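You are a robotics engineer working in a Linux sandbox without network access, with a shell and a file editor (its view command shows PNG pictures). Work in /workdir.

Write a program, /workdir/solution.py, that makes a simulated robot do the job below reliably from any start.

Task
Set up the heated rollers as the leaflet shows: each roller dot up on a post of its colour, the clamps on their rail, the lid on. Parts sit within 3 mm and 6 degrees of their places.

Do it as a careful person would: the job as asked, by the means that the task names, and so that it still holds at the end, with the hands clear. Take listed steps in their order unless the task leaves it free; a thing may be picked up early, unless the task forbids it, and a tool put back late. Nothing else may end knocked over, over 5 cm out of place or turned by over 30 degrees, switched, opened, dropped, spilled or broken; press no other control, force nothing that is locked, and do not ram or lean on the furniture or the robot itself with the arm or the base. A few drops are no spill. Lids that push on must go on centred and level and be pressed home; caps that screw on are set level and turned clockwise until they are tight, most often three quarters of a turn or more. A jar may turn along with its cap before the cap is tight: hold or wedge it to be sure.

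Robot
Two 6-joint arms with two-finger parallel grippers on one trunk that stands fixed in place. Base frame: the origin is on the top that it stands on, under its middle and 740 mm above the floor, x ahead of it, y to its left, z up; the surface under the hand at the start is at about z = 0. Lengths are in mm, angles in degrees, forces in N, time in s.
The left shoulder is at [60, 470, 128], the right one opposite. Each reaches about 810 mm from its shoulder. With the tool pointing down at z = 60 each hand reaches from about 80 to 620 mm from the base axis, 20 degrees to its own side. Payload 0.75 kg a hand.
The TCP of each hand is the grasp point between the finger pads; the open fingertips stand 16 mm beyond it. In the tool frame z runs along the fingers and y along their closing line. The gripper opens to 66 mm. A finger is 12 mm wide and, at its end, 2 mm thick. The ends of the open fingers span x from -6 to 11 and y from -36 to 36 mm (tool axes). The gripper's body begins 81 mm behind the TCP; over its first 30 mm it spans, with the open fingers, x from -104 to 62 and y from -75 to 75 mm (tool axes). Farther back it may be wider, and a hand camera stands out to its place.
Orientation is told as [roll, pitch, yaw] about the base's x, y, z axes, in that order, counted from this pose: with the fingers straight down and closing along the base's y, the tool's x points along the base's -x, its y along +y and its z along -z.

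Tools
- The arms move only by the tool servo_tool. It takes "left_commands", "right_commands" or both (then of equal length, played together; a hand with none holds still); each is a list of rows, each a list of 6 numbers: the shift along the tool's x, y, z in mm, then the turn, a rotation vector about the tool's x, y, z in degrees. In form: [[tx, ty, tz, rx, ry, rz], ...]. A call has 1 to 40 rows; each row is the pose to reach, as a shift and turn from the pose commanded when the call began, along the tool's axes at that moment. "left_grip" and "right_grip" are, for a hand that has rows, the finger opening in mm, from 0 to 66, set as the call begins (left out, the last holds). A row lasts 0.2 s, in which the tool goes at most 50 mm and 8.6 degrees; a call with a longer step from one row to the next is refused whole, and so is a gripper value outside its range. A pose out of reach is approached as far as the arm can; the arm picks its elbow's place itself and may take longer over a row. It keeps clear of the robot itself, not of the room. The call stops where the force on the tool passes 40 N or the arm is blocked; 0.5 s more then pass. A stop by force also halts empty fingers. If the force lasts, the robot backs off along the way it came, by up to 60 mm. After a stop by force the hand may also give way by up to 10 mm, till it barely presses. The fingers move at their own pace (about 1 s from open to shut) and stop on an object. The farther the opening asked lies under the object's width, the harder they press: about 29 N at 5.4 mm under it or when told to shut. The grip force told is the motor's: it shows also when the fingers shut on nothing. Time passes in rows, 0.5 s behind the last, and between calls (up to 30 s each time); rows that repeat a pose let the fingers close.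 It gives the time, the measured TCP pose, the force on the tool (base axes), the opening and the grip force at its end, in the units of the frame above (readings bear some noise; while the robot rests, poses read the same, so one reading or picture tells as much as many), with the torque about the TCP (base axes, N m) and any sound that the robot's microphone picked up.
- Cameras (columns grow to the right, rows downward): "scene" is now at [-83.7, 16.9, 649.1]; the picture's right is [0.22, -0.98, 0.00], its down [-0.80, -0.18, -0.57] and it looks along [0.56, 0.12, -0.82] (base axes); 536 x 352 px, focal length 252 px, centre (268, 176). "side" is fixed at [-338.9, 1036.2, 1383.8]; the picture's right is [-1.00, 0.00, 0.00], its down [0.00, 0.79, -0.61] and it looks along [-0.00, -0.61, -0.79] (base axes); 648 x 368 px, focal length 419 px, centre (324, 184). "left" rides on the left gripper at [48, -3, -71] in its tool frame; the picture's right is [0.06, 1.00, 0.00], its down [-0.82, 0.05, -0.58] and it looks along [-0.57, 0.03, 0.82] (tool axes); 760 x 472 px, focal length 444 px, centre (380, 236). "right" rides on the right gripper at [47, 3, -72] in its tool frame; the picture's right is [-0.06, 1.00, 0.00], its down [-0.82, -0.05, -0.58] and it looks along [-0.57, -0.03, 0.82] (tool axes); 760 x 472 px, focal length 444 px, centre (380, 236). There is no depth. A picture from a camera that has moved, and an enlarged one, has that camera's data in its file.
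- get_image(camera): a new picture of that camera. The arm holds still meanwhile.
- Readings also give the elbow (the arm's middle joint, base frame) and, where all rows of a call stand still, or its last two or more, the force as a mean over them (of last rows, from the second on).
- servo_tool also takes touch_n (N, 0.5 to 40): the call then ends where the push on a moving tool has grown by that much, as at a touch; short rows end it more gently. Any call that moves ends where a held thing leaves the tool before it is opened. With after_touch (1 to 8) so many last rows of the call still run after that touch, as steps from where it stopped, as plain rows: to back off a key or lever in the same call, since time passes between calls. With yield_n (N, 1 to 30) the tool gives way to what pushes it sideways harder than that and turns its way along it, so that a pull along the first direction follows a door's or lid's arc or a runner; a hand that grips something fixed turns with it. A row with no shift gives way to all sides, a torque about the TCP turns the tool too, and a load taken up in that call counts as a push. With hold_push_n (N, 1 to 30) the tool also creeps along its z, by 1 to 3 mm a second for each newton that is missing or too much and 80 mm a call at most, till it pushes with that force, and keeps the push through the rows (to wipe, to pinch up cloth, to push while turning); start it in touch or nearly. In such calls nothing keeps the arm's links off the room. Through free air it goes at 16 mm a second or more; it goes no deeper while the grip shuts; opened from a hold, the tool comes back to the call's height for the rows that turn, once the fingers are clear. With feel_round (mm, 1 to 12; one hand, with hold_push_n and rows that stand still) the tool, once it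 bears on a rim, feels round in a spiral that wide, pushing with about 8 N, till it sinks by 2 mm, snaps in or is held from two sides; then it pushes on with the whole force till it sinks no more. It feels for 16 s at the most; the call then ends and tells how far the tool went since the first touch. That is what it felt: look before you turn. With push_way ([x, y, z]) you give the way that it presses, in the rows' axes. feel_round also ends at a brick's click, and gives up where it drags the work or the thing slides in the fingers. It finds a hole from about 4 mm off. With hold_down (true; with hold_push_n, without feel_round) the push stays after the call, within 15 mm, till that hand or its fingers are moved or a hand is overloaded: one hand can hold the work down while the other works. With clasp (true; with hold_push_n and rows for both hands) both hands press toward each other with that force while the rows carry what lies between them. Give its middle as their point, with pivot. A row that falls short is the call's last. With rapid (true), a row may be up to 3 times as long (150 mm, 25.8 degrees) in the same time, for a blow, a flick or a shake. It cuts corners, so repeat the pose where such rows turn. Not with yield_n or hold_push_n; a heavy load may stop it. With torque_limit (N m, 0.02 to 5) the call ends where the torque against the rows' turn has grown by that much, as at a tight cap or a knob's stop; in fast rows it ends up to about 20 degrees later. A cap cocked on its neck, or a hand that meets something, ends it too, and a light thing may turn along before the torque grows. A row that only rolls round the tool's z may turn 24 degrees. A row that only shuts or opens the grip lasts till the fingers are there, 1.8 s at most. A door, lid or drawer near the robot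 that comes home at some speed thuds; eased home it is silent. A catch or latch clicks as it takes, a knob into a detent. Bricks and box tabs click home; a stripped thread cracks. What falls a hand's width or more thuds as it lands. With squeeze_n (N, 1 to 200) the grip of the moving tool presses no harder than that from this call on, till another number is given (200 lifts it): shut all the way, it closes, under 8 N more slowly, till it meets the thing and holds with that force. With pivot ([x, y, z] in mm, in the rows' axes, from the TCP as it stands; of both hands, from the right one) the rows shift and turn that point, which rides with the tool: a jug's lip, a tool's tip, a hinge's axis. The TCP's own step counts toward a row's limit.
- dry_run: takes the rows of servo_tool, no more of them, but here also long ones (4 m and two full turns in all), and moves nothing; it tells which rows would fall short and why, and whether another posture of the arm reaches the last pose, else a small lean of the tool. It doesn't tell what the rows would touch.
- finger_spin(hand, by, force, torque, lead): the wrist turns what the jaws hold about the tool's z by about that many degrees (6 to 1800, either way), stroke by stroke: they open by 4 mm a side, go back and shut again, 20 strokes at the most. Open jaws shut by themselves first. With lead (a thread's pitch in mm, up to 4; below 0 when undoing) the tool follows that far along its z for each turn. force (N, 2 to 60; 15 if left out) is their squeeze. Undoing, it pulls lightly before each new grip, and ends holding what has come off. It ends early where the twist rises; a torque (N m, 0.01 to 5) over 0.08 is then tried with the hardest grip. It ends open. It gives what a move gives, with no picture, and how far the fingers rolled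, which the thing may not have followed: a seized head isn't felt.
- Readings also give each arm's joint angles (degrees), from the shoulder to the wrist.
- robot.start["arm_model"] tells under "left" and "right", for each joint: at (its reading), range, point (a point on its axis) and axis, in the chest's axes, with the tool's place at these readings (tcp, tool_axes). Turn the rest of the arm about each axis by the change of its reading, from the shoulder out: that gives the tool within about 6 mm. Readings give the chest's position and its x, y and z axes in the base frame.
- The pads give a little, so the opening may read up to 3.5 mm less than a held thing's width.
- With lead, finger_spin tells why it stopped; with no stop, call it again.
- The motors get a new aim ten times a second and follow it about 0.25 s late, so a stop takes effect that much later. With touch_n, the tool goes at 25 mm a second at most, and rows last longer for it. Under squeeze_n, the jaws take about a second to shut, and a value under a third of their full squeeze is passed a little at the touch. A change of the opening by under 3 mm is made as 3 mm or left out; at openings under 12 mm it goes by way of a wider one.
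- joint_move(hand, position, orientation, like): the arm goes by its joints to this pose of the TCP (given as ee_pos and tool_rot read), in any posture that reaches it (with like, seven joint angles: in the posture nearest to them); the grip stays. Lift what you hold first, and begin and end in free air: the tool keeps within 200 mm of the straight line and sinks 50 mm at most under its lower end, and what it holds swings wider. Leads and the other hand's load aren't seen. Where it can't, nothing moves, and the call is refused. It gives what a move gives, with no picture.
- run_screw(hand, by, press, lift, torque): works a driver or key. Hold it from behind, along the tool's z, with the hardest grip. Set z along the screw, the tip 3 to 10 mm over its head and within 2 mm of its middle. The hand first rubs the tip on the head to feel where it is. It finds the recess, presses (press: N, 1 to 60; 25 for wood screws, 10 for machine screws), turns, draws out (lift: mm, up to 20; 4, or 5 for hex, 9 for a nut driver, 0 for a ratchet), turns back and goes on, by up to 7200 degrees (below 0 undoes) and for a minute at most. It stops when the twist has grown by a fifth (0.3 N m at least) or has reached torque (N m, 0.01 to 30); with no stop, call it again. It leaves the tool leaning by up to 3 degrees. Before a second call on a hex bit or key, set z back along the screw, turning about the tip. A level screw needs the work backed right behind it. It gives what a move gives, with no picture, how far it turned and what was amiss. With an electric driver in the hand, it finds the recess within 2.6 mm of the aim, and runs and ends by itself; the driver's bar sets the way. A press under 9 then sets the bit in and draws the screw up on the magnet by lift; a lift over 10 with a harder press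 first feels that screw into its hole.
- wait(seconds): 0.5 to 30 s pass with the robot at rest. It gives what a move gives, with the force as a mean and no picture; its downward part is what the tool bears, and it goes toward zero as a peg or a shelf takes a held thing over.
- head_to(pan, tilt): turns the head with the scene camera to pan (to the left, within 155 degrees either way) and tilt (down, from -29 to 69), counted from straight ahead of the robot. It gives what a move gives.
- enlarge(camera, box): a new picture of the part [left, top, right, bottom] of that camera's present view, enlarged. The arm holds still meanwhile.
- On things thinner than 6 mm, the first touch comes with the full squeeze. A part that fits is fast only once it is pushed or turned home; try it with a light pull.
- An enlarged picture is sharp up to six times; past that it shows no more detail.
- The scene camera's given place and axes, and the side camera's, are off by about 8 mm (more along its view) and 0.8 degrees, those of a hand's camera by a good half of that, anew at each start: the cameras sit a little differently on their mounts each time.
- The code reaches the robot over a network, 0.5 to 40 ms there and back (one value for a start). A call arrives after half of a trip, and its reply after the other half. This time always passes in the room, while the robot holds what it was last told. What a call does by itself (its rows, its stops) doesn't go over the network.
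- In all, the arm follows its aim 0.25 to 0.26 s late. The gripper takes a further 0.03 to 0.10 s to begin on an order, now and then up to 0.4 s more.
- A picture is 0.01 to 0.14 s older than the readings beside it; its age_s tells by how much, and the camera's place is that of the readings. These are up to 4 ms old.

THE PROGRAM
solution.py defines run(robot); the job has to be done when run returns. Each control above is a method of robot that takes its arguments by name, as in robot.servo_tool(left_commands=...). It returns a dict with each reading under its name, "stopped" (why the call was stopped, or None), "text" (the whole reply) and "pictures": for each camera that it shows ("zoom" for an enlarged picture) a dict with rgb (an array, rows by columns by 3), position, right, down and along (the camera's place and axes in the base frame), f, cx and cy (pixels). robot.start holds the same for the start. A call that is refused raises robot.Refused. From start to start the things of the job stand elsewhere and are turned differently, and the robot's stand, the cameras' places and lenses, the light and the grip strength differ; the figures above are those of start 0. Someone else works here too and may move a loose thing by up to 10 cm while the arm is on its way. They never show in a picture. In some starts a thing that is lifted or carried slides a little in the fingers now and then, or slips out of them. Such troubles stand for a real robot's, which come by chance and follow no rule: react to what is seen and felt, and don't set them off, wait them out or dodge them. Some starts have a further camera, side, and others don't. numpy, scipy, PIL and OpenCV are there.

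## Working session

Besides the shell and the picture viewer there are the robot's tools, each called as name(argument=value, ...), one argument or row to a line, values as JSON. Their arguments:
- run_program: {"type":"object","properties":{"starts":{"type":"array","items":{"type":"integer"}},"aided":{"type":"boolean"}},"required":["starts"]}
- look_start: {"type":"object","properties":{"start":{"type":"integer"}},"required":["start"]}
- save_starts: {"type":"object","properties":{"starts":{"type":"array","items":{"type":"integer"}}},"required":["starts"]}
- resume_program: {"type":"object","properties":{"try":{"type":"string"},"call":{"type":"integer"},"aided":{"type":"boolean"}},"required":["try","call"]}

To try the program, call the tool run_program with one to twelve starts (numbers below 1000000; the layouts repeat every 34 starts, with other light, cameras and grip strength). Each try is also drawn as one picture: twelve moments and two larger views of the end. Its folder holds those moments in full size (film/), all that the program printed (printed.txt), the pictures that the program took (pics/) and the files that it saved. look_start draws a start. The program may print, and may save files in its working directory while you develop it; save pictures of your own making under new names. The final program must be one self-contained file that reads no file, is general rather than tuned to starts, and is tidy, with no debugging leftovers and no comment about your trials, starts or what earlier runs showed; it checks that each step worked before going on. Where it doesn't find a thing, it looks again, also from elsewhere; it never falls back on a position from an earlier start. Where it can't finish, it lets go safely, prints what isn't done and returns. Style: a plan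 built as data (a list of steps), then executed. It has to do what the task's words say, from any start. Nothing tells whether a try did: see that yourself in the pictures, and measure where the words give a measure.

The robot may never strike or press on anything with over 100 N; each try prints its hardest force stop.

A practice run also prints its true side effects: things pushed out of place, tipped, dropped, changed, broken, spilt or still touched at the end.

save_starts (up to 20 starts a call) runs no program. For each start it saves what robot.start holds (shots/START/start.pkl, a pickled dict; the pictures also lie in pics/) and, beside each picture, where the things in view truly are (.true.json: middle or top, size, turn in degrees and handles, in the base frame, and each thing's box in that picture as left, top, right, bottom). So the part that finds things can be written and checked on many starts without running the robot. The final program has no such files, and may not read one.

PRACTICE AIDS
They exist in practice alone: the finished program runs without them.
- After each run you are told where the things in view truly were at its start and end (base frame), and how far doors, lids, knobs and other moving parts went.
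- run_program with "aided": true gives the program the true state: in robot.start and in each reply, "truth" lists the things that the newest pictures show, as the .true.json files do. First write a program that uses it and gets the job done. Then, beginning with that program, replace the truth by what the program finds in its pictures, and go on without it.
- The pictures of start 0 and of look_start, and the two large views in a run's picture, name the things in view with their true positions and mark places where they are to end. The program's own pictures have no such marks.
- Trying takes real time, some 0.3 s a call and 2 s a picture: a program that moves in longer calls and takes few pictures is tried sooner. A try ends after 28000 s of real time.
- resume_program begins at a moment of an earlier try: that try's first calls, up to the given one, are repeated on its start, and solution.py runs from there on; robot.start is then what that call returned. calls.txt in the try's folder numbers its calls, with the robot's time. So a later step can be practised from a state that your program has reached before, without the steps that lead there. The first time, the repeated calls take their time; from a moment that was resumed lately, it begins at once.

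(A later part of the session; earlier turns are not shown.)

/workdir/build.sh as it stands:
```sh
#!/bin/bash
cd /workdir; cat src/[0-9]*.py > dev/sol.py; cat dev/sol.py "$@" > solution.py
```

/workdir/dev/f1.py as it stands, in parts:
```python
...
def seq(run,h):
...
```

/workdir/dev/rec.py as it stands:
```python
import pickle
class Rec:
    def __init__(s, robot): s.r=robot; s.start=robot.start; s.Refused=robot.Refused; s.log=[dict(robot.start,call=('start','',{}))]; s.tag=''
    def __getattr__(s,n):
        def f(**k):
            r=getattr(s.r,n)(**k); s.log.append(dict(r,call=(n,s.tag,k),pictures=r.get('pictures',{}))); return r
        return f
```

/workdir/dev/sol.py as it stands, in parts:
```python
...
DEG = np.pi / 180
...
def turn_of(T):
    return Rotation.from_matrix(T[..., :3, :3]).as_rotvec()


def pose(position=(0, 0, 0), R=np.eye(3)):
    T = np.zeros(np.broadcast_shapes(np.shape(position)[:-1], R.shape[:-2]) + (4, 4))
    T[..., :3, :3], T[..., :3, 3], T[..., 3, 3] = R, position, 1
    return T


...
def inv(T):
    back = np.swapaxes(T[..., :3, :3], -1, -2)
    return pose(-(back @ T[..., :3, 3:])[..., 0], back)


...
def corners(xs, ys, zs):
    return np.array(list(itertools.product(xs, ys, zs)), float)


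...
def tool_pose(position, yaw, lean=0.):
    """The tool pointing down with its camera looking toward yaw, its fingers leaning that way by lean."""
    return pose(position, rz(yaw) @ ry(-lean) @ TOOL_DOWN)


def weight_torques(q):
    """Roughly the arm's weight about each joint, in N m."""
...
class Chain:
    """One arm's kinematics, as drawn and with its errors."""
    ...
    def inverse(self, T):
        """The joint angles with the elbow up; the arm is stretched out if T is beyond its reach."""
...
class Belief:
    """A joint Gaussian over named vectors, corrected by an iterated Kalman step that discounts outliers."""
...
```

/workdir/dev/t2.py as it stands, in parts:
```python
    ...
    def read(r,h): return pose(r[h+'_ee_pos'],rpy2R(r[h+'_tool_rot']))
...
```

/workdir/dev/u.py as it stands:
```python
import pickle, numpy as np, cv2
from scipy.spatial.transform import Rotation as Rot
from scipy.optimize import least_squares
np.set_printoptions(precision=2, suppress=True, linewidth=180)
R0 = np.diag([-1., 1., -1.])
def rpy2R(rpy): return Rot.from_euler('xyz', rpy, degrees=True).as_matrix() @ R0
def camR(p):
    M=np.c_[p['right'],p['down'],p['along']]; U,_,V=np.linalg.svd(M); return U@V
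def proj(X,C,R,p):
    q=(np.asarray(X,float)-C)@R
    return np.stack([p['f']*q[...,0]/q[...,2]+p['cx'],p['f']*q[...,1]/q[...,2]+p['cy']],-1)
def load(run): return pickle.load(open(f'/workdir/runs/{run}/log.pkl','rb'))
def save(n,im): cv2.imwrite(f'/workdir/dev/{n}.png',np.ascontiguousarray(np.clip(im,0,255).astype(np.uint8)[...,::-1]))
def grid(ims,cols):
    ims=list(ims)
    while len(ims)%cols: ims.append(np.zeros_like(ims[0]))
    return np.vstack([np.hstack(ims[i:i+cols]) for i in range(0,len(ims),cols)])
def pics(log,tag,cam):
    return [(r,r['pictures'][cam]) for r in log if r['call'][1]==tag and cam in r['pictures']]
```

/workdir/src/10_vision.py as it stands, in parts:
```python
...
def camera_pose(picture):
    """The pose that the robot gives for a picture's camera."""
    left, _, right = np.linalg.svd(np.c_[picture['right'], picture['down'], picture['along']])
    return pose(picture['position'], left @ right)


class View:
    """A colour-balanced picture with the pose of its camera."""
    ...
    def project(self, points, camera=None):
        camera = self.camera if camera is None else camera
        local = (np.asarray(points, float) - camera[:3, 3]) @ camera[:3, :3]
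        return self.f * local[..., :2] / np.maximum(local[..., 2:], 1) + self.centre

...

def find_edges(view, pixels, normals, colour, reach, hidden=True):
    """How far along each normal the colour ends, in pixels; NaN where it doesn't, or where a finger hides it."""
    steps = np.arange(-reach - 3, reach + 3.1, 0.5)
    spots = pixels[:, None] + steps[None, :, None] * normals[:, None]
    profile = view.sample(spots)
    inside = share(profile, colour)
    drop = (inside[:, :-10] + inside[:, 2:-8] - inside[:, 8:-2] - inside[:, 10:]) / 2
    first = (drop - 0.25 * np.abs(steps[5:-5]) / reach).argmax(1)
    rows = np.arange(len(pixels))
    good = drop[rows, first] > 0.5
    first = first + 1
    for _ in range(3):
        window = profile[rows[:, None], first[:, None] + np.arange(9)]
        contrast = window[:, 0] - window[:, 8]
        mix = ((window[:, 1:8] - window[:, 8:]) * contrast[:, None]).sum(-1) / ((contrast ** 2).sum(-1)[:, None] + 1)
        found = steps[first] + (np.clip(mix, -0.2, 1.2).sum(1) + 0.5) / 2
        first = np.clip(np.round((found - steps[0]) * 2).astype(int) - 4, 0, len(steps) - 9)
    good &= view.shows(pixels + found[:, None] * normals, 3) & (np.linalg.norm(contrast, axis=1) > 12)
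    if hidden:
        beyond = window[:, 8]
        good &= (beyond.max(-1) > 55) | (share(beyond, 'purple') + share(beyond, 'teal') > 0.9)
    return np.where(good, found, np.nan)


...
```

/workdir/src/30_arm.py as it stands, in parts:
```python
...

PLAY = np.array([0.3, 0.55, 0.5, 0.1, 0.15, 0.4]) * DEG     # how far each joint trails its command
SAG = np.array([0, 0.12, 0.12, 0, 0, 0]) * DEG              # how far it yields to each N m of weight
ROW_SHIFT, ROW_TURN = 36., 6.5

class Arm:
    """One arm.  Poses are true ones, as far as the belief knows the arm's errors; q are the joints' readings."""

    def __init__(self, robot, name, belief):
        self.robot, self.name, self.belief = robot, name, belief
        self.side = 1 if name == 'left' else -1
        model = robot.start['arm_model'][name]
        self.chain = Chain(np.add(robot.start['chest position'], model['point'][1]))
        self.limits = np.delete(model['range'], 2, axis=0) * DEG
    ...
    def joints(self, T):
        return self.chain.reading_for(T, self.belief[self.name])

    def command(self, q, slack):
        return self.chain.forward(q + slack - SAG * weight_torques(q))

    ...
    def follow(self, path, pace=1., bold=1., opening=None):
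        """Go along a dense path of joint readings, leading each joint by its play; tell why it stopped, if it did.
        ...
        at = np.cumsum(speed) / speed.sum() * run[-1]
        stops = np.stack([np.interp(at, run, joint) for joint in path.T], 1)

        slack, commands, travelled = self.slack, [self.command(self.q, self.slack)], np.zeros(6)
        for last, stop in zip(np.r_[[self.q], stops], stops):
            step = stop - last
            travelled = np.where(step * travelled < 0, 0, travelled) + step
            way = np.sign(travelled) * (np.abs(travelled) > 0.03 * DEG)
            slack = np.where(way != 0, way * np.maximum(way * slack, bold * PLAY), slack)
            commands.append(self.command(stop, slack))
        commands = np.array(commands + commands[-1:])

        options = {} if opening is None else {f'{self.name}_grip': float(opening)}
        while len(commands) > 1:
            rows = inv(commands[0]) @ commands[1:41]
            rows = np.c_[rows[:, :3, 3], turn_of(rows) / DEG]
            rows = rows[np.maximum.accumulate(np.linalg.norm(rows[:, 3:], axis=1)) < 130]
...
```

run_program(
  starts=[0],
)

```text
start 0: the program ran to its end; ended at 71 s after 92 calls; force stops 0; side effects: none; picture: runs/007_start0/film.png
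truly, at the start (base frame, mm): roller heater middle [329.0, 140.0, 47.0], turned 89.0 degrees; large purple hair roller middle [281.0, -185.0, 35.0], turned 90.0 degrees; large purple hair roller middle [397.0, -235.0, 35.0], turned 90.0 degrees; large purple hair roller middle [339.0, -285.0, 35.0], turned 90.0 degrees; large purple hair roller middle [455.0, -335.0, 35.0], turned 90.0 degrees; medium pink hair roller middle [455.0, -185.0, 35.0], turned 90.0 degrees; medium pink hair roller middle [339.0, -235.0, 35.0], turned 90.0 degrees; medium pink hair roller middle [397.0, -285.0, 35.0], turned 90.0 degrees; medium pink hair roller middle [128.0, -263.0, 31.0], turned 52.0 degrees; small teal hair roller middle [339.0, -185.0, 35.0], turned 90.0 degrees; small teal hair roller middle [455.0, -235.0, 35.0], turned 90.0 degrees; small teal hair roller middle [133.0, -325.0, 31.0], turned -175.0 degrees; small teal hair roller middle [397.0, -335.0, 35.0], turned 90.0 degrees; small teal hair roller middle [397.0, -185.0, 35.0], turned 90.0 degrees; yellow roller clamp middle [191.0, -275.0, 19.0], turned -62.0 degrees; yellow roller clamp middle [339.0, -383.0, 23.0], turned -15.0 degrees
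truly, at the end (base frame, mm): roller heater middle [329.0, 140.0, 47.0], turned 89.0 degrees; large purple hair roller middle [281.0, -185.0, 35.0], turned 90.0 degrees; large purple hair roller middle [397.0, -235.0, 35.0], turned 90.0 degrees; large purple hair roller middle [339.0, -285.0, 35.0], turned 90.0 degrees; large purple hair roller middle [455.0, -335.0, 35.0], turned 90.0 degrees; medium pink hair roller middle [455.0, -185.0, 35.0], turned 90.0 degrees; medium pink hair roller middle [339.0, -235.0, 35.0], turned 90.0 degrees; medium pink hair roller middle [397.0, -285.0, 35.0], turned 90.0 degrees; medium pink hair roller middle [128.0, -263.0, 31.0], turned 52.0 degrees; small teal hair roller middle [339.0, -185.0, 35.0], turned 90.0 degrees; small teal hair roller middle [455.0, -235.0, 35.0], turned 90.0 degrees; small teal hair roller middle [133.0, -325.0, 31.0], turned -175.0 degrees; small teal hair roller middle [397.0, -335.0, 35.0], turned 90.0 degrees; small teal hair roller middle [397.0, -185.0, 35.0], turned 90.0 degrees; yellow roller clamp middle [191.0, -275.0, 19.0], turned -62.0 degrees; yellow roller clamp middle [339.0, -383.0, 23.0], turned -15.0 degrees
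```

```bash
cd /workdir/dev && cat > f3.py <<'E'
from sol import *
from u import *
L=load('007_start0'); ch=Chain([60,-470,128]); h='right'
P=None
for r in L[1:]:
    T=pose(r[h+'_ee_pos'],rpy2R(r[h+'_tool_rot']))
    if P is not None: d=inv(P)@T; print(r['call'][1],r['call'][2]['right_commands'][-1],d[:3,3],turn_of(d)/DEG,(ch.inverse(T)-ch.inverse(P))/DEG,r['right_force'])
    P=T
E
python f3.py
```

```text
z [0, 0, 10, 0, 0, 0] [-2.5   0.36  7.88] [ 0.  -0.4  0. ] [ 0.04 -0.01  1.54  0.   -1.93  0.04] [2.6, 2.2, 2.1]
z [0.0, 0.0, 0.7, 0.0, 0.0, 0.0] [ 0.02 -0.14  1.3 ] [0. 0. 0.] [-0.02 -0.05  0.34 -0.   -0.29 -0.02] [1.9, 2.6, 2.1]
z [0.0, 0.0, 0.7, 0.0, 0.0, 0.0] [0.27 0.05 2.8 ] [ 0.   0.2 -0.1] [ 0.01  0.03  0.49 -0.   -0.32 -0.09] [1.6, 4.0, 1.7]
z [0.0, 0.0, 0.7, 0.0, 0.0, 0.0] [0. 0. 0.] [0. 0. 0.] [0. 0. 0. 0. 0. 0.] [3.4, 3.1, 2.1]
z [0.0, 0.0, 0.7, 0.0, 0.0, 0.0] [ 0.08 -0.06  1.3 ] [0. 0. 0.] [-0.01 -0.06  0.35 -0.   -0.29 -0.01] [1.9, 2.6, 1.7]
z [0.0, 0.0, 0.7, 0.0, 0.0, 0.0] [-0.28 -0.05  0.7 ] [-0.  -0.1 -0. ] [-0.01 -0.04  0.2   0.   -0.26 -0.01] [3.1, 3.4, 2.4]
z [0.0, 0.0, 0.7, 0.0, 0.0, 0.0] [0. 0. 0.] [0. 0. 0.] [0. 0. 0. 0. 0. 0.] [2.5, 4.1, 2.0]
z [0.0, 0.0, 0.7, 0.0, 0.0, 0.0] [ 0.35 -0.01  1.7 ] [0.  0.2 0. ] [-0.    0.05  0.25 -0.   -0.09 -0.  ] [2.5, 4.4, 2.0]
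z [0.0, 0.0, 0.7, 0.0, 0.0, 0.0] [ 0.29 -0.09  1.7 ] [-0.   0.1 -0. ] [-0.01 -0.03  0.38 -0.   -0.25 -0.01] [3.7, 4.5, 1.4]
z [0.0, 0.0, 0.7, 0.0, 0.0, 0.0] [0. 0. 0.] [0. 0. 0.] [0. 0. 0. 0. 0. 0.] [0.6, 1.5, 1.0]
z [0.0, 0.0, 0.7, 0.0, 0.0, 0.0] [ 0.42 -0.06  3.1 ] [-0.   0.2 -0. ] [-0.01 -0.    0.6  -0.   -0.4  -0.01] [2.9, 5.5, 2.3]
z [0.0, 0.0, 0.7, 0.0, 0.0, 0.0] [-0.06 -0.08 -0.  ] [0. 0. 0.] [-0.01  0.02 -0.03 -0.    0.01 -0.01] [0.5, 1.8, 0.0]
z [0.0, 0.0, 0.7, 0.0, 0.0, 0.0] [-0.08  0.06 -0.  ] [ 0.  -0.1 -0. ] [ 0.01 -0.07  0.12  0.   -0.15  0.01] [1.9, 2.5, 1.0]
z [0.0, 0.0, 0.7, 0.0, 0.0, 0.0] [-0.83  0.21 -0.11] [-0.  -0.2  0. ] [ 0.02  0.04 -0.08  0.   -0.15  0.02] [3.2, 4.2, 1.8]
z [0.0, 0.0, 0.7, 0.0, 0.0, 0.0] [ 0.21 -0.03  1.3 ] [-0.   0.1 -0. ] [-0.    0.01  0.24 -0.   -0.14 -0.  ] [3.8, 4.4, 1.0]
z [0.0, 0.0, 0.7, 0.0, 0.0, 0.0] [-0.36  0.01  0.5 ] [ 0.  -0.1  0. ] [ 0.   -0.01  0.11  0.   -0.2   0.  ] [3.9, 4.2, 1.2]
z [0.0, 0.0, 0.7, 0.0, 0.0, 0.0] [0.19 0.11 1.4 ] [-0.   0.1 -0. ] [ 0.01  0.01  0.24 -0.   -0.16  0.01] [3.7, 4.7, 1.3]
z [0.0, 0.0, 0.7, 0.0, 0.0, 0.0] [-0.04 -0.22  0.9 ] [ 0.   0.1 -0. ] [-0.03  0.09  0.03 -0.   -0.01 -0.03] [2.8, 3.6, 2.0]
z [0.0, 0.0, 0.7, 0.0, 0.0, 0.0] [0. 0. 0.] [-0.  -0.1  0. ] [-0.   -0.09  0.16  0.   -0.16 -0.  ] [3.6, 4.0, 1.1]
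z [0.0, 0.0, 0.7, 0.0, 0.0, 0.0] [0.06 0.44 0.9 ] [0. 0. 0.] [ 0.05 -0.03  0.23  0.   -0.19  0.05] [3.0, 4.0, 1.1]
z [0.0, 0.0, 0.7, 0.0, 0.0, 0.0] [-0.15 -0.39  0.8 ] [0. 0. 0.] [-0.04  0.03  0.11 -0.   -0.13 -0.04] [3.6, 3.4, 0.9]
z [0, 0, 0, 0, 0, 0] [0. 0. 0.] [0. 0. 0.] [0. 0. 0. 0. 0. 0.] [4.1, 3.4, 1.8]
z [0, 0, 0, 0, 0, 0] [0. 0. 0.] [0. 0. 0.] [0. 0. 0. 0. 0. 0.] [3.1, 3.9, 1.6]
y [0, 10, 0, 0, 0, 0] [ 0.08 10.43 -0.2 ] [ 0.   0.  -0.4] [ 1.18  0.   -0.05  0.01  0.04  0.78] [3.2, 4.2, 1.9]
y [0.0, 0.4, 0.0, 0.0, 0.0, 0.0] [0. 0. 0.] [0. 0. 0.] [0. 0. 0. 0. 0. 0.] [2.2, 3.2, 1.2]
y [0.0, 0.4, 0.0, 0.0, 0.0, 0.0] [0. 0. 0.] [0. 0. 0.] [0. 0. 0. 0. 0. 0.] [2.2, 2.9, 0.7]
y [0.0, 0.4, 0.0, 0.0, 0.0, 0.0] [0.24 0.19 1.1 ] [-0.   0.1  0.1] [ 0.02  0.01  0.2   0.   -0.1   0.12] [3.6, 4.4, 1.7]
y [0.0, 0.4, 0.0, 0.0, 0.0, 0.0] [0. 0. 0.] [0. 0. 0.] [0. 0. 0. 0. 0. 0.] [3.8, 4.5, 1.4]
y [0.0, 0.4, 0.0, 0.0, 0.0, 0.0] [0. 0. 0.] [0. 0. 0.] [0. 0. 0. 0. 0. 0.] [4.0, 4.3, 1.6]
y [0.0, 0.4, 0.0, 0.0, 0.0, 0.0] [ 0.27  0.91 -0.1 ] [-0.   0.1  0. ] [ 0.1   0.03 -0.06  0.    0.14  0.1 ] [3.6, 4.6, 0.9]
y [0.0, 0.4, 0.0, 0.0, 0.0, 0.0] [0.27 0.41 1.1 ] [ 0.   0.1 -0. ] [ 0.05  0.    0.21  0.   -0.11  0.05] [2.1, 2.0, -0.2]
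y [0.0, 0.4, 0.0, 0.0, 0.0, 0.0] [0.26 0.91 0.  ] [0. 0. 0.] [ 0.1  -0.07  0.11  0.   -0.05  0.1 ] [4.2, 4.6, 0.6]
y [0.0, 0.4, 0.0, 0.0, 0.0, 0.0] [0. 0. 0.] [0. 0. 0.] [0. 0. 0. 0. 0. 0.] [3.6, 4.3, 1.2]
y [0.0, 0.4, 0.0, 0.0, 0.0, 0.0] [-0.18  0.97  0.1 ] [0. 0. 0.] [ 0.11  0.05 -0.07  0.    0.02  0.11] [3.1, 4.3, 2.1]
y [0.0, 0.4, 0.0, 0.0, 0.0, 0.0] [0. 0. 0.] [0. 0. 0.] [0. 0. 0. 0. 0. 0.] [2.5, 3.7, 1.5]
y [0.0, 0.4, 0.0, 0.0, 0.0, 0.0] [ 0.27  1.27 -0.1 ] [0. 0. 0.] [ 0.14 -0.06  0.09  0.   -0.02  0.14] [4.1, 3.7, 1.8]
y [0.0, 0.4, 0.0, 0.0, 0.0, 0.0] [-0.43 -0.08  0.69] [-0.  -0.1  0. ] [-0.01  0.01  0.12 -0.   -0.23 -0.01] [3.5, 5.4, 2.5]
y [0.0, 0.4, 0.0, 0.0, 0.0, 0.0] [0.1  1.02 0.2 ] [ 0.   0.1 -0. ] [ 0.12  0.07 -0.08  0.    0.11  0.12] [2.7, 4.6, 0.5]
y [0.0, 0.4, 0.0, 0.0, 0.0, 0.0] [0. 0. 0.] [0. 0. 0.] [0. 0. 0. 0. 0. 0.] [2.6, 3.7, 2.3]
y [0.0, 0.4, 0.0, 0.0, 0.0, 0.0] [0. 0. 0.] [0. 0. 0.] [0. 0. 0. 0. 0. 0.] [2.6, 2.9, 1.0]
y [0, 0, 0, 0, 0, 0] [0. 0. 0.] [0. 0. 0.] [0. 0. 0. 0. 0. 0.] [2.9, 3.6, -0.2]
y [0, 0, 0, 0, 0, 0] [0. 0. 0.] [0. 0. 0.] [0. 0. 0. 0. 0. 0.] [2.5, 3.4, 0.7]
x [10, 0, 0, 0, 0, 0] [ 9.56 -0.18  2.23] [0.  0.2 0. ] [ 0.   -2.3   4.24  0.   -1.75  0.  ] [4.8, 6.6, 1.4]
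x [0.4, 0.0, 0.0, 0.0, 0.0, 0.0] [ 0.37  0.35 -0.19] [0. 0. 0.] [ 0.04 -0.09  0.11  0.   -0.02  0.04] [4.5, 5.7, 1.6]
x [0.4, 0.0, 0.0, 0.0, 0.0, 0.0] [0. 0. 0.] [0. 0. 0.] [0. 0. 0. 0. 0. 0.] [4.5, 5.9, 1.5]
x [0.4, 0.0, 0.0, 0.0, 0.0, 0.0] [0. 0. 0.] [0. 0. 0.] [0. 0. 0. 0. 0. 0.] [4.9, 5.9, 1.6]
x [0.4, 0.0, 0.0, 0.0, 0.0, 0.0] [ 1.03 -0.1  -0.38] [0. 0. 0.] [-0.01 -0.25  0.34 -0.   -0.09 -0.01] [4.8, 5.7, 0.6]
x [0.4, 0.0, 0.0, 0.0, 0.0, 0.0] [ 0.39  0.22 -0.09] [0. 0. 0.] [ 0.03 -0.09  0.14  0.   -0.04  0.03] [4.4, 6.1, 2.2]
x [0.4, 0.0, 0.0, 0.0, 0.0, 0.0] [1.05 0.12 0.22] [-0.   0.1  0. ] [ 0.02 -0.17  0.32  0.   -0.05  0.02] [4.5, 6.3, 1.8]
x [0.4, 0.0, 0.0, 0.0, 0.0, 0.0] [-0.   0.   0.1] [0. 0. 0.] [ 0.   -0.    0.02 -0.   -0.02 -0.  ] [5.0, 6.6, 1.1]
x [0.4, 0.0, 0.0, 0.0, 0.0, 0.0] [0. 0. 0.] [0. 0. 0.] [0. 0. 0. 0. 0. 0.] [3.8, 6.6, 1.4]
x [0.4, 0.0, 0.0, 0.0, 0.0, 0.0] [0. 0. 0.] [0. 0. 0.] [0. 0. 0. 0. 0. 0.] [3.6, 5.7, 2.0]
x [0.4, 0.0, 0.0, 0.0, 0.0, 0.0] [ 1.02 -0.1   0.02] [0. 0. 0.] [-0.01 -0.25  0.41 -0.   -0.16 -0.01] [4.6, 6.9, 1.6]
x [0.4, 0.0, 0.0, 0.0, 0.0, 0.0] [ 0.95 -0.04 -0.28] [ 0.  -0.1 -0. ] [-0.   -0.31  0.45 -0.   -0.24 -0.  ] [5.1, 6.3, 2.2]
x [0.4, 0.0, 0.0, 0.0, 0.0, 0.0] [0.14 0.03 0.1 ] [0. 0. 0.] [ 0.   -0.03  0.07  0.   -0.04  0.  ] [5.0, 6.1, 1.7]
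x [0.4, 0.0, 0.0, 0.0, 0.0, 0.0] [0. 0. 0.] [0. 0. 0.] [0. 0. 0. 0. 0. 0.] [3.6, 6.3, 1.6]
x [0.4, 0.0, 0.0, 0.0, 0.0, 0.0] [ 0.59 -0.04 -0.29] [0. 0. 0.] [-0.   -0.14  0.17 -0.   -0.03 -0.  ] [5.2, 5.7, 1.9]
x [0.4, 0.0, 0.0, 0.0, 0.0, 0.0] [0. 0. 0.] [0. 0. 0.] [0. 0. 0. 0. 0. 0.] [4.6, 5.5, 0.8]
x [0.4, 0.0, 0.0, 0.0, 0.0, 0.0] [0.07 0.3  1.1 ] [0. 0. 0.] [ 0.04 -0.02  0.24  0.   -0.22  0.04] [3.7, 6.3, 0.9]
x [0, 0, 0, 0, 0, 0] [0. 0. 0.] [0. 0. 0.] [0. 0. 0. 0. 0. 0.] [4.3, 4.7, 1.0]
x [0, 0, 0, 0, 0, 0] [0. 0. 0.] [0. 0. 0.] [0. 0. 0. 0. 0. 0.] [3.9, 5.1, 1.2]
rz [0, 0, 0, 0, 0, 3] [ 1.29  0.09 -0.58] [-0.05 -0.    2.7 ] [-0.   -0.31  0.39  0.05 -0.08  2.7 ] [2.9, 3.8, 0.6]
rz [0.0, 0.0, 0.0, 0.0, 0.0, 0.1] [0. 0. 0.] [0. 0. 0.] [0. 0. 0. 0. 0. 0.] [3.7, 3.0, 0.1]
rz [0.0, 0.0, 0.0, 0.0, 0.0, 0.1] [0. 0. 0.] [0. 0. 0.] [0. 0. 0. 0. 0. 0.] [2.7, 3.3, 0.9]
rz [0.0, 0.0, 0.0, 0.0, 0.0, 0.1] [0. 0. 0.] [0. 0. 0.] [0. 0. 0. 0. 0. 0.] [3.4, 3.4, -0.1]
rz [0.0, 0.0, 0.0, 0.0, 0.0, 0.1] [0. 0. 0.] [-0.01  0.    0.6 ] [-0.   -0.    0.    0.01 -0.    0.6 ] [2.4, 4.3, 0.6]
rz [0.0, 0.0, 0.0, 0.0, 0.0, 0.1] [0. 0. 0.] [0. 0. 0.] [0. 0. 0. 0. 0. 0.] [3.4, 4.3, -0.2]
rz [0.0, 0.0, 0.0, 0.0, 0.0, 0.1] [0. 0. 0.] [0. 0. 0.] [0. 0. 0. 0. 0. 0.] [3.1, 4.3, 0.8]
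rz [0.0, 0.0, 0.0, 0.0, 0.0, 0.1] [0. 0. 0.] [0. 0. 0.] [0. 0. 0. 0. 0. 0.] [3.2, 4.9, -0.2]
rz [0.0, 0.0, 0.0, 0.0, 0.0, 0.1] [0. 0. 0.] [0. 0. 0.] [0. 0. 0. 0. 0. 0.] [2.7, 4.4, 0.1]
rz [0.0, 0.0, 0.0, 0.0, 0.0, 0.1] [0. 0. 0.] [0. 0. 0.] [0. 0. 0. 0. 0. 0.] [3.6, 3.6, 1.0]
rz [0.0, 0.0, 0.0, 0.0, 0.0, 0.1] [0. 0. 0.] [-0.01  0.    0.6 ] [-0.   -0.    0.    0.01 -0.    0.6 ] [2.9, 4.5, 0.4]
rz [0.0, 0.0, 0.0, 0.0, 0.0, 0.1] [0. 0. 0.] [0. 0. 0.] [0. 0. 0. 0. 0. 0.] [3.8, 5.1, -0.1]
rz [0.0, 0.0, 0.0, 0.0, 0.0, 0.1] [0. 0. 0.] [0. 0. 0.] [0. 0. 0. 0. 0. 0.] [3.4, 4.6, 0.6]
rz [0.0, 0.0, 0.0, 0.0, 0.0, 0.1] [0. 0. 0.] [0. 0. 0.] [0. 0. 0. 0. 0. 0.] [3.2, 4.5, 0.8]
rz [0.0, 0.0, 0.0, 0.0, 0.0, 0.1] [0. 0. 0.] [0. 0. 0.] [0. 0. 0. 0. 0. 0.] [2.9, 4.0, 0.7]
rz [0, 0, 0, 0, 0, 0] [0. 0. 0.] [0. 0. 0.] [0. 0. 0. 0. 0. 0.] [3.1, 4.3, 1.1]
rz [0, 0, 0, 0, 0, 0] [0. 0. 0.] [0. 0. 0.] [0. 0. 0. 0. 0. 0.] [2.8, 4.2, 1.9]
z3 [0, 0, 5, 0, 0, 0] [-0.69 -0.14  3.59] [-0.  -0.2  0. ] [-0.02 -0.01  0.71 -0.02 -0.89 -0.02] [4.4, 4.9, 1.8]
z3 [0, 0, 3, 0, 0, 0] [-0.03  0.    2.2 ] [0. 0. 0.] [ 0.    0.01  0.41  0.   -0.41 -0.  ] [4.0, 5.3, 1.2]
z3 [0, 0, 3, 0, 0, 0] [-0.18 -0.02  3.1 ] [-0.  -0.1  0. ] [ 0.   -0.03  0.64 -0.01 -0.71 -0.  ] [3.9, 5.0, 0.9]
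z3 [0, 0, 3, 0, 0, 0] [-0.13  0.2   2.6 ] [0. 0. 0.] [ 0.02  0.05  0.42  0.   -0.47  0.02] [4.0, 5.3, 1.3]
z3 [0, 0, 3, 0, 0, 0] [ 0.27 -0.11  2.6 ] [0. 0. 0.] [-0.01 -0.04  0.57 -0.   -0.52 -0.01] [3.7, 4.5, 1.0]
z3 [0, 0, 3, 0, 0, 0] [-0.11  0.06  3.  ] [0. 0. 0.] [ 0.01  0.06  0.48  0.   -0.54  0.01] [4.5, 4.5, 0.8]
z3 [0, 0, 3, 0, 0, 0] [ 0.18 -0.05  2.9 ] [ 0.  -0.1 -0. ] [ 0.   -0.09  0.7  -0.01 -0.71  0.  ] [3.4, 4.6, 1.5]
z3 [0, 0, 3, 0, 0, 0] [-0.54  0.15  2.19] [-0.  -0.1  0. ] [ 0.02  0.08  0.3  -0.01 -0.47  0.02] [3.8, 4.5, 2.3]
z3 [0, 0, 3, 0, 0, 0] [ 0.55 -0.08  3.5 ] [0. 0. 0.] [-0.   -0.07  0.78  0.   -0.71 -0.  ] [2.6, 4.6, 0.8]
z3 [0, 0, 3, 0, 0, 0] [-0.25  0.19  1.4 ] [-0.  -0.1  0. ] [ 0.02  0.01  0.26 -0.01 -0.36  0.02] [2.7, 4.0, 1.6]
z3 [0, 0, 3, 0, 0, 0] [-0.08 -0.08  2.4 ] [0. 0. 0.] [-0.01  0.06  0.36 -0.   -0.42 -0.01] [2.8, 3.7, 1.5]
z3 [0, 0, 0, 0, 0, 0] [0. 0. 0.] [0. 0. 0.] [0. 0. 0. 0. 0. 0.] [2.1, 3.1, 1.3]
z3 [0, 0, 0, 0, 0, 0] [0. 0. 0.] [0. 0. 0.] [0. 0. 0. 0. 0. 0.] [2.1, 3.0, 1.6]
```

```bash
cd /workdir/dev && cat > f4.py <<'E'
from f1 import *
for run,h in [(r,h) for r in ('006_start0','006_start3') for h in ('right','left')]:
    x,o,q0,S=seq(run,h)
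    q=np.array([q for _,q in o]); qc=np.array([a[-1] for a,_ in o]); dq=np.diff(np.r_[[q0],q],axis=0)/DEG
    lag=(qc-q)/DEG; tau=weight_torques(q); out=[]
    for j in range(6):
        m=(abs(dq[:,j])>.15)&(np.sign(dq[:,j])==np.sign(np.diff(np.r_[[q0],qc],axis=0)[:,j])); d=np.sign(dq[m,j]); t=tau[m,j]
        A=np.c_[d,d*(t-6),t,d*0+1] if j==1 else np.c_[d,t] if j==2 else np.c_[d,d*0+1]
        c=np.linalg.lstsq(A,lag[m,j],rcond=None)[0]; out.append('%s %.2f'%(c,np.std(A@c-lag[m,j])))
    print(' | '.join(out))
print(tau[:,1].min(),tau[:,1].max())
E
python f4.py; cat > f5.py <<'E'
from u import *
L=load('006_start0'); ims=[(r['pictures'].get('left') or r['pictures']['zoom'])['rgb'] for r in L[1:] if r['pictures']]
save('g',grid([np.clip(255*(i/255.)**.55,0,255) for i in ims],2))
E
python f5.py
```

```text
[ 0.29 -0.03] 0.09 | [ 0.54  0.05 -0.17 -0.12] 0.25 | [ 0.54 -0.18] 0.36 | [ 0.08 -0.02] 0.11 | [0.13 0.04] 0.28 | [0.21 0.03] 0.16
[0.29 0.03] 0.14 | [ 0.56  0.04 -0.13 -0.15] 0.23 | [ 0.45 -0.17] 0.24 | [0.06 0.02] 0.17 | [0.08 0.  ] 0.21 | [ 0.24 -0.01] 0.19
[0.27 0.02] 0.07 | [ 0.55  0.04 -0.15 -0.07] 0.23 | [ 0.42 -0.16] 0.21 | [0.03 0.05] 0.18 | [0.15 0.04] 0.22 | [ 0.26 -0.04] 0.14
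[0.23 0.11] 0.08 | [ 0.59  0.05 -0.14 -0.22] 0.12 | [ 0.48 -0.15] 0.27 | [ 0.04 -0.04] 0.09 | [0.14 0.02] 0.26 | [ 0.22 -0.02] 0.17
2.58721693172234 8.143338169331349
```

View /workdir/dev/g.png

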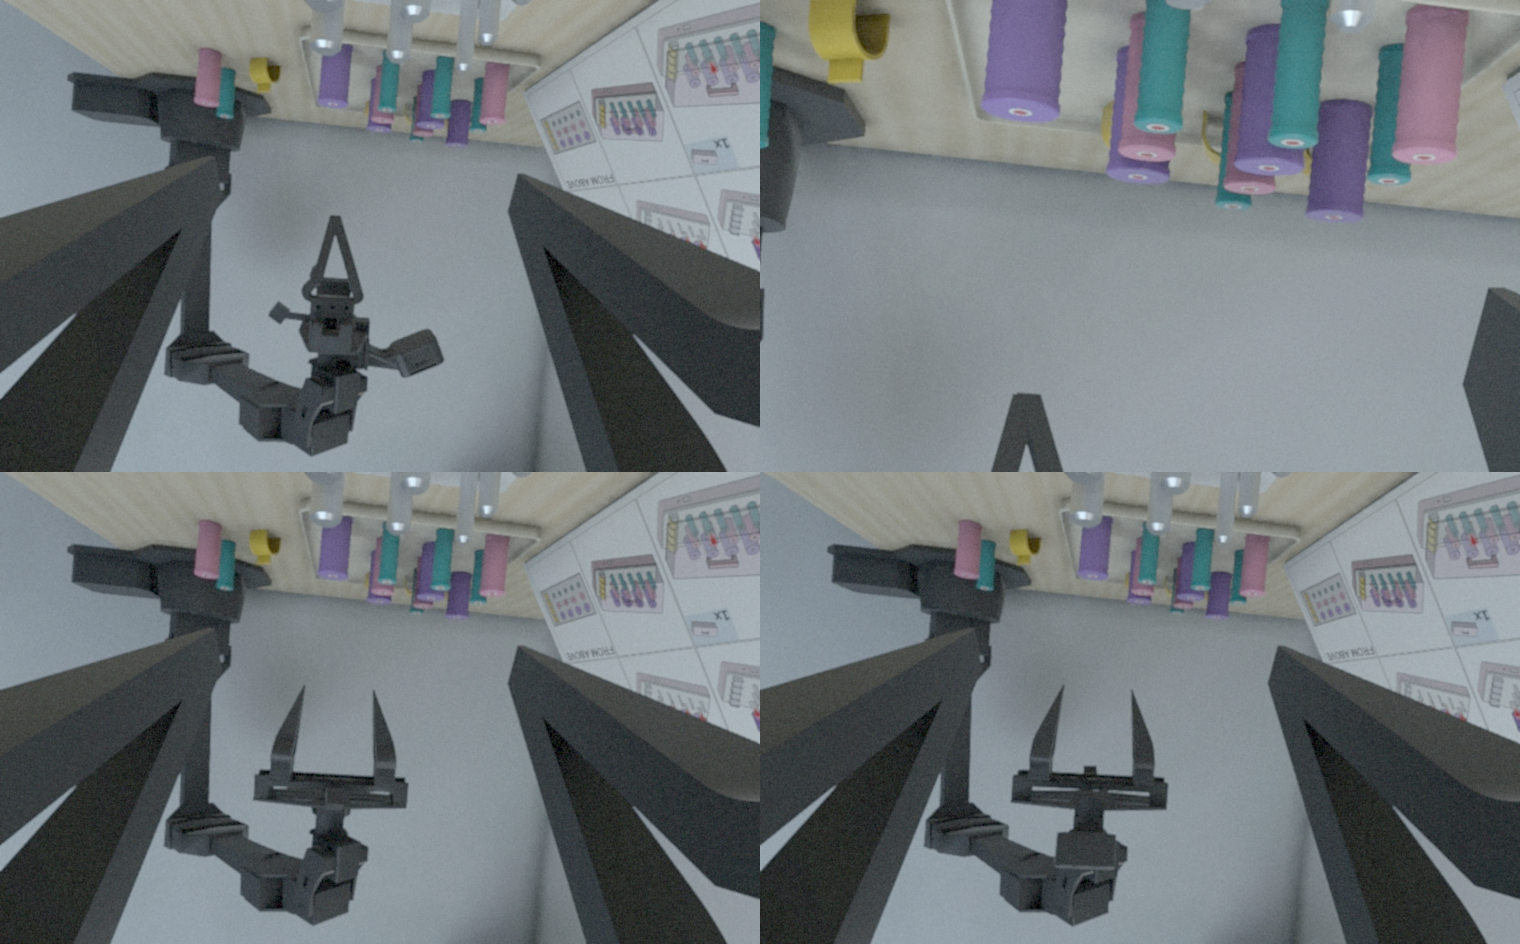

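```bash
cd /workdir && python - <<'E'
s=open('src/30_arm.py').read()
s=s.replace("PLAY = np.array([0.3, 0.55, 0.5, 0.1, 0.15, 0.4]) * DEG     # how far each joint trails its command\nSAG = np.array([0, 0.12, 0.12, 0, 0, 0]) * DEG              # how far it yields to each N m of weight",
"PLAY = np.array([0.27, 0.28, 0.3, 0.05, 0.12, 0.23]) * DEG  # how far each joint trails its command unloaded,\nPLAY_PER_NM = 0.045 * DEG                                   # how that grows with the weight it bears,\nSAG_PER_NM = 0.155 * DEG                                    # and how far it yields to that weight")
s=s.replace("SAG * weight_torques(q)","SAG_PER_NM * weight_torques(q)")
s=s.replace("bold * PLAY), slack)","bold * play(stop)), slack)")
s=s.replace("class Arm:",'''def play(q):
    return PLAY + PLAY_PER_NM * weight_torques(q)


class Arm:''')
open('src/30_arm.py','w').write(s)
s=open('src/10_vision.py').read()
s=s.replace('''def find_edges(''','''def scene_picture(robot, area, zoom=4):
    """The scene camera's picture, scaled up, with enlargements pasted in where it shows these points."""
    whole = robot.get_image(camera='scene')['pictures']['scene']
    view = View(whole, camera_pose(whole))
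    rgb = cv2.resize(view.rgb, None, fx=zoom, fy=zoom, interpolation=cv2.INTER_CUBIC)
    tile, pixels = view.size // zoom, view.project(area)
    counts = np.minimum(np.ceil(np.ptp(pixels, axis=0) / tile - 0.15), zoom).astype(int)
    first = np.clip((pixels.min(0) + pixels.max(0) - counts * tile) // 2, 0, view.size - counts * tile).astype(int)
    for index in np.ndindex(*counts):
        (left, top), (right, bottom) = first + index * tile, first + index * tile + tile
        part = robot.enlarge(camera='scene', box=[int(v) for v in (left, top, right, bottom)])['pictures']['zoom']['rgb']
        patch = rgb[top * zoom:bottom * zoom, left * zoom:right * zoom]
        patch[:] = cv2.resize(part, patch.shape[1::-1]) * patch.mean((0, 1)) / part.mean((0, 1))
    return dict(whole, rgb=rgb, **{key: whole[key] * zoom for key in ('f', 'cx', 'cy')})


def find_edges(''',1)
open('src/10_vision.py','w').write(s)
E
cat > dev/e6.py <<'E'
def run(robot):
    robot=Rec(robot); B=Belief(); arms=[Arm(robot,n,B) for n in ('right','left')]
    for a in arms: a.follow(np.linspace(a.q,a.joints(tool_pose([320,a.side*460,280],0)),40))
    robot.head_to(pan=0,tilt=56)
    p=scene_picture(robot,corners((50,510),(-460,290),(0,70)))
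    p['rgb']=np.clip(p['rgb'],0,255).astype(np.uint8)
    pickle.dump((p,robot.start.get('truth')),open('scene.pkl','wb'))
    print(len(robot.log),[(round(q['pictures']['zoom']['cx'],1),round(q['pictures']['zoom']['cy'],1),q['call'][2]['box']) for q in robot.log[-2:]])
E
./build.sh dev/rec.py dev/e6.py
```

```text
(no output)
```

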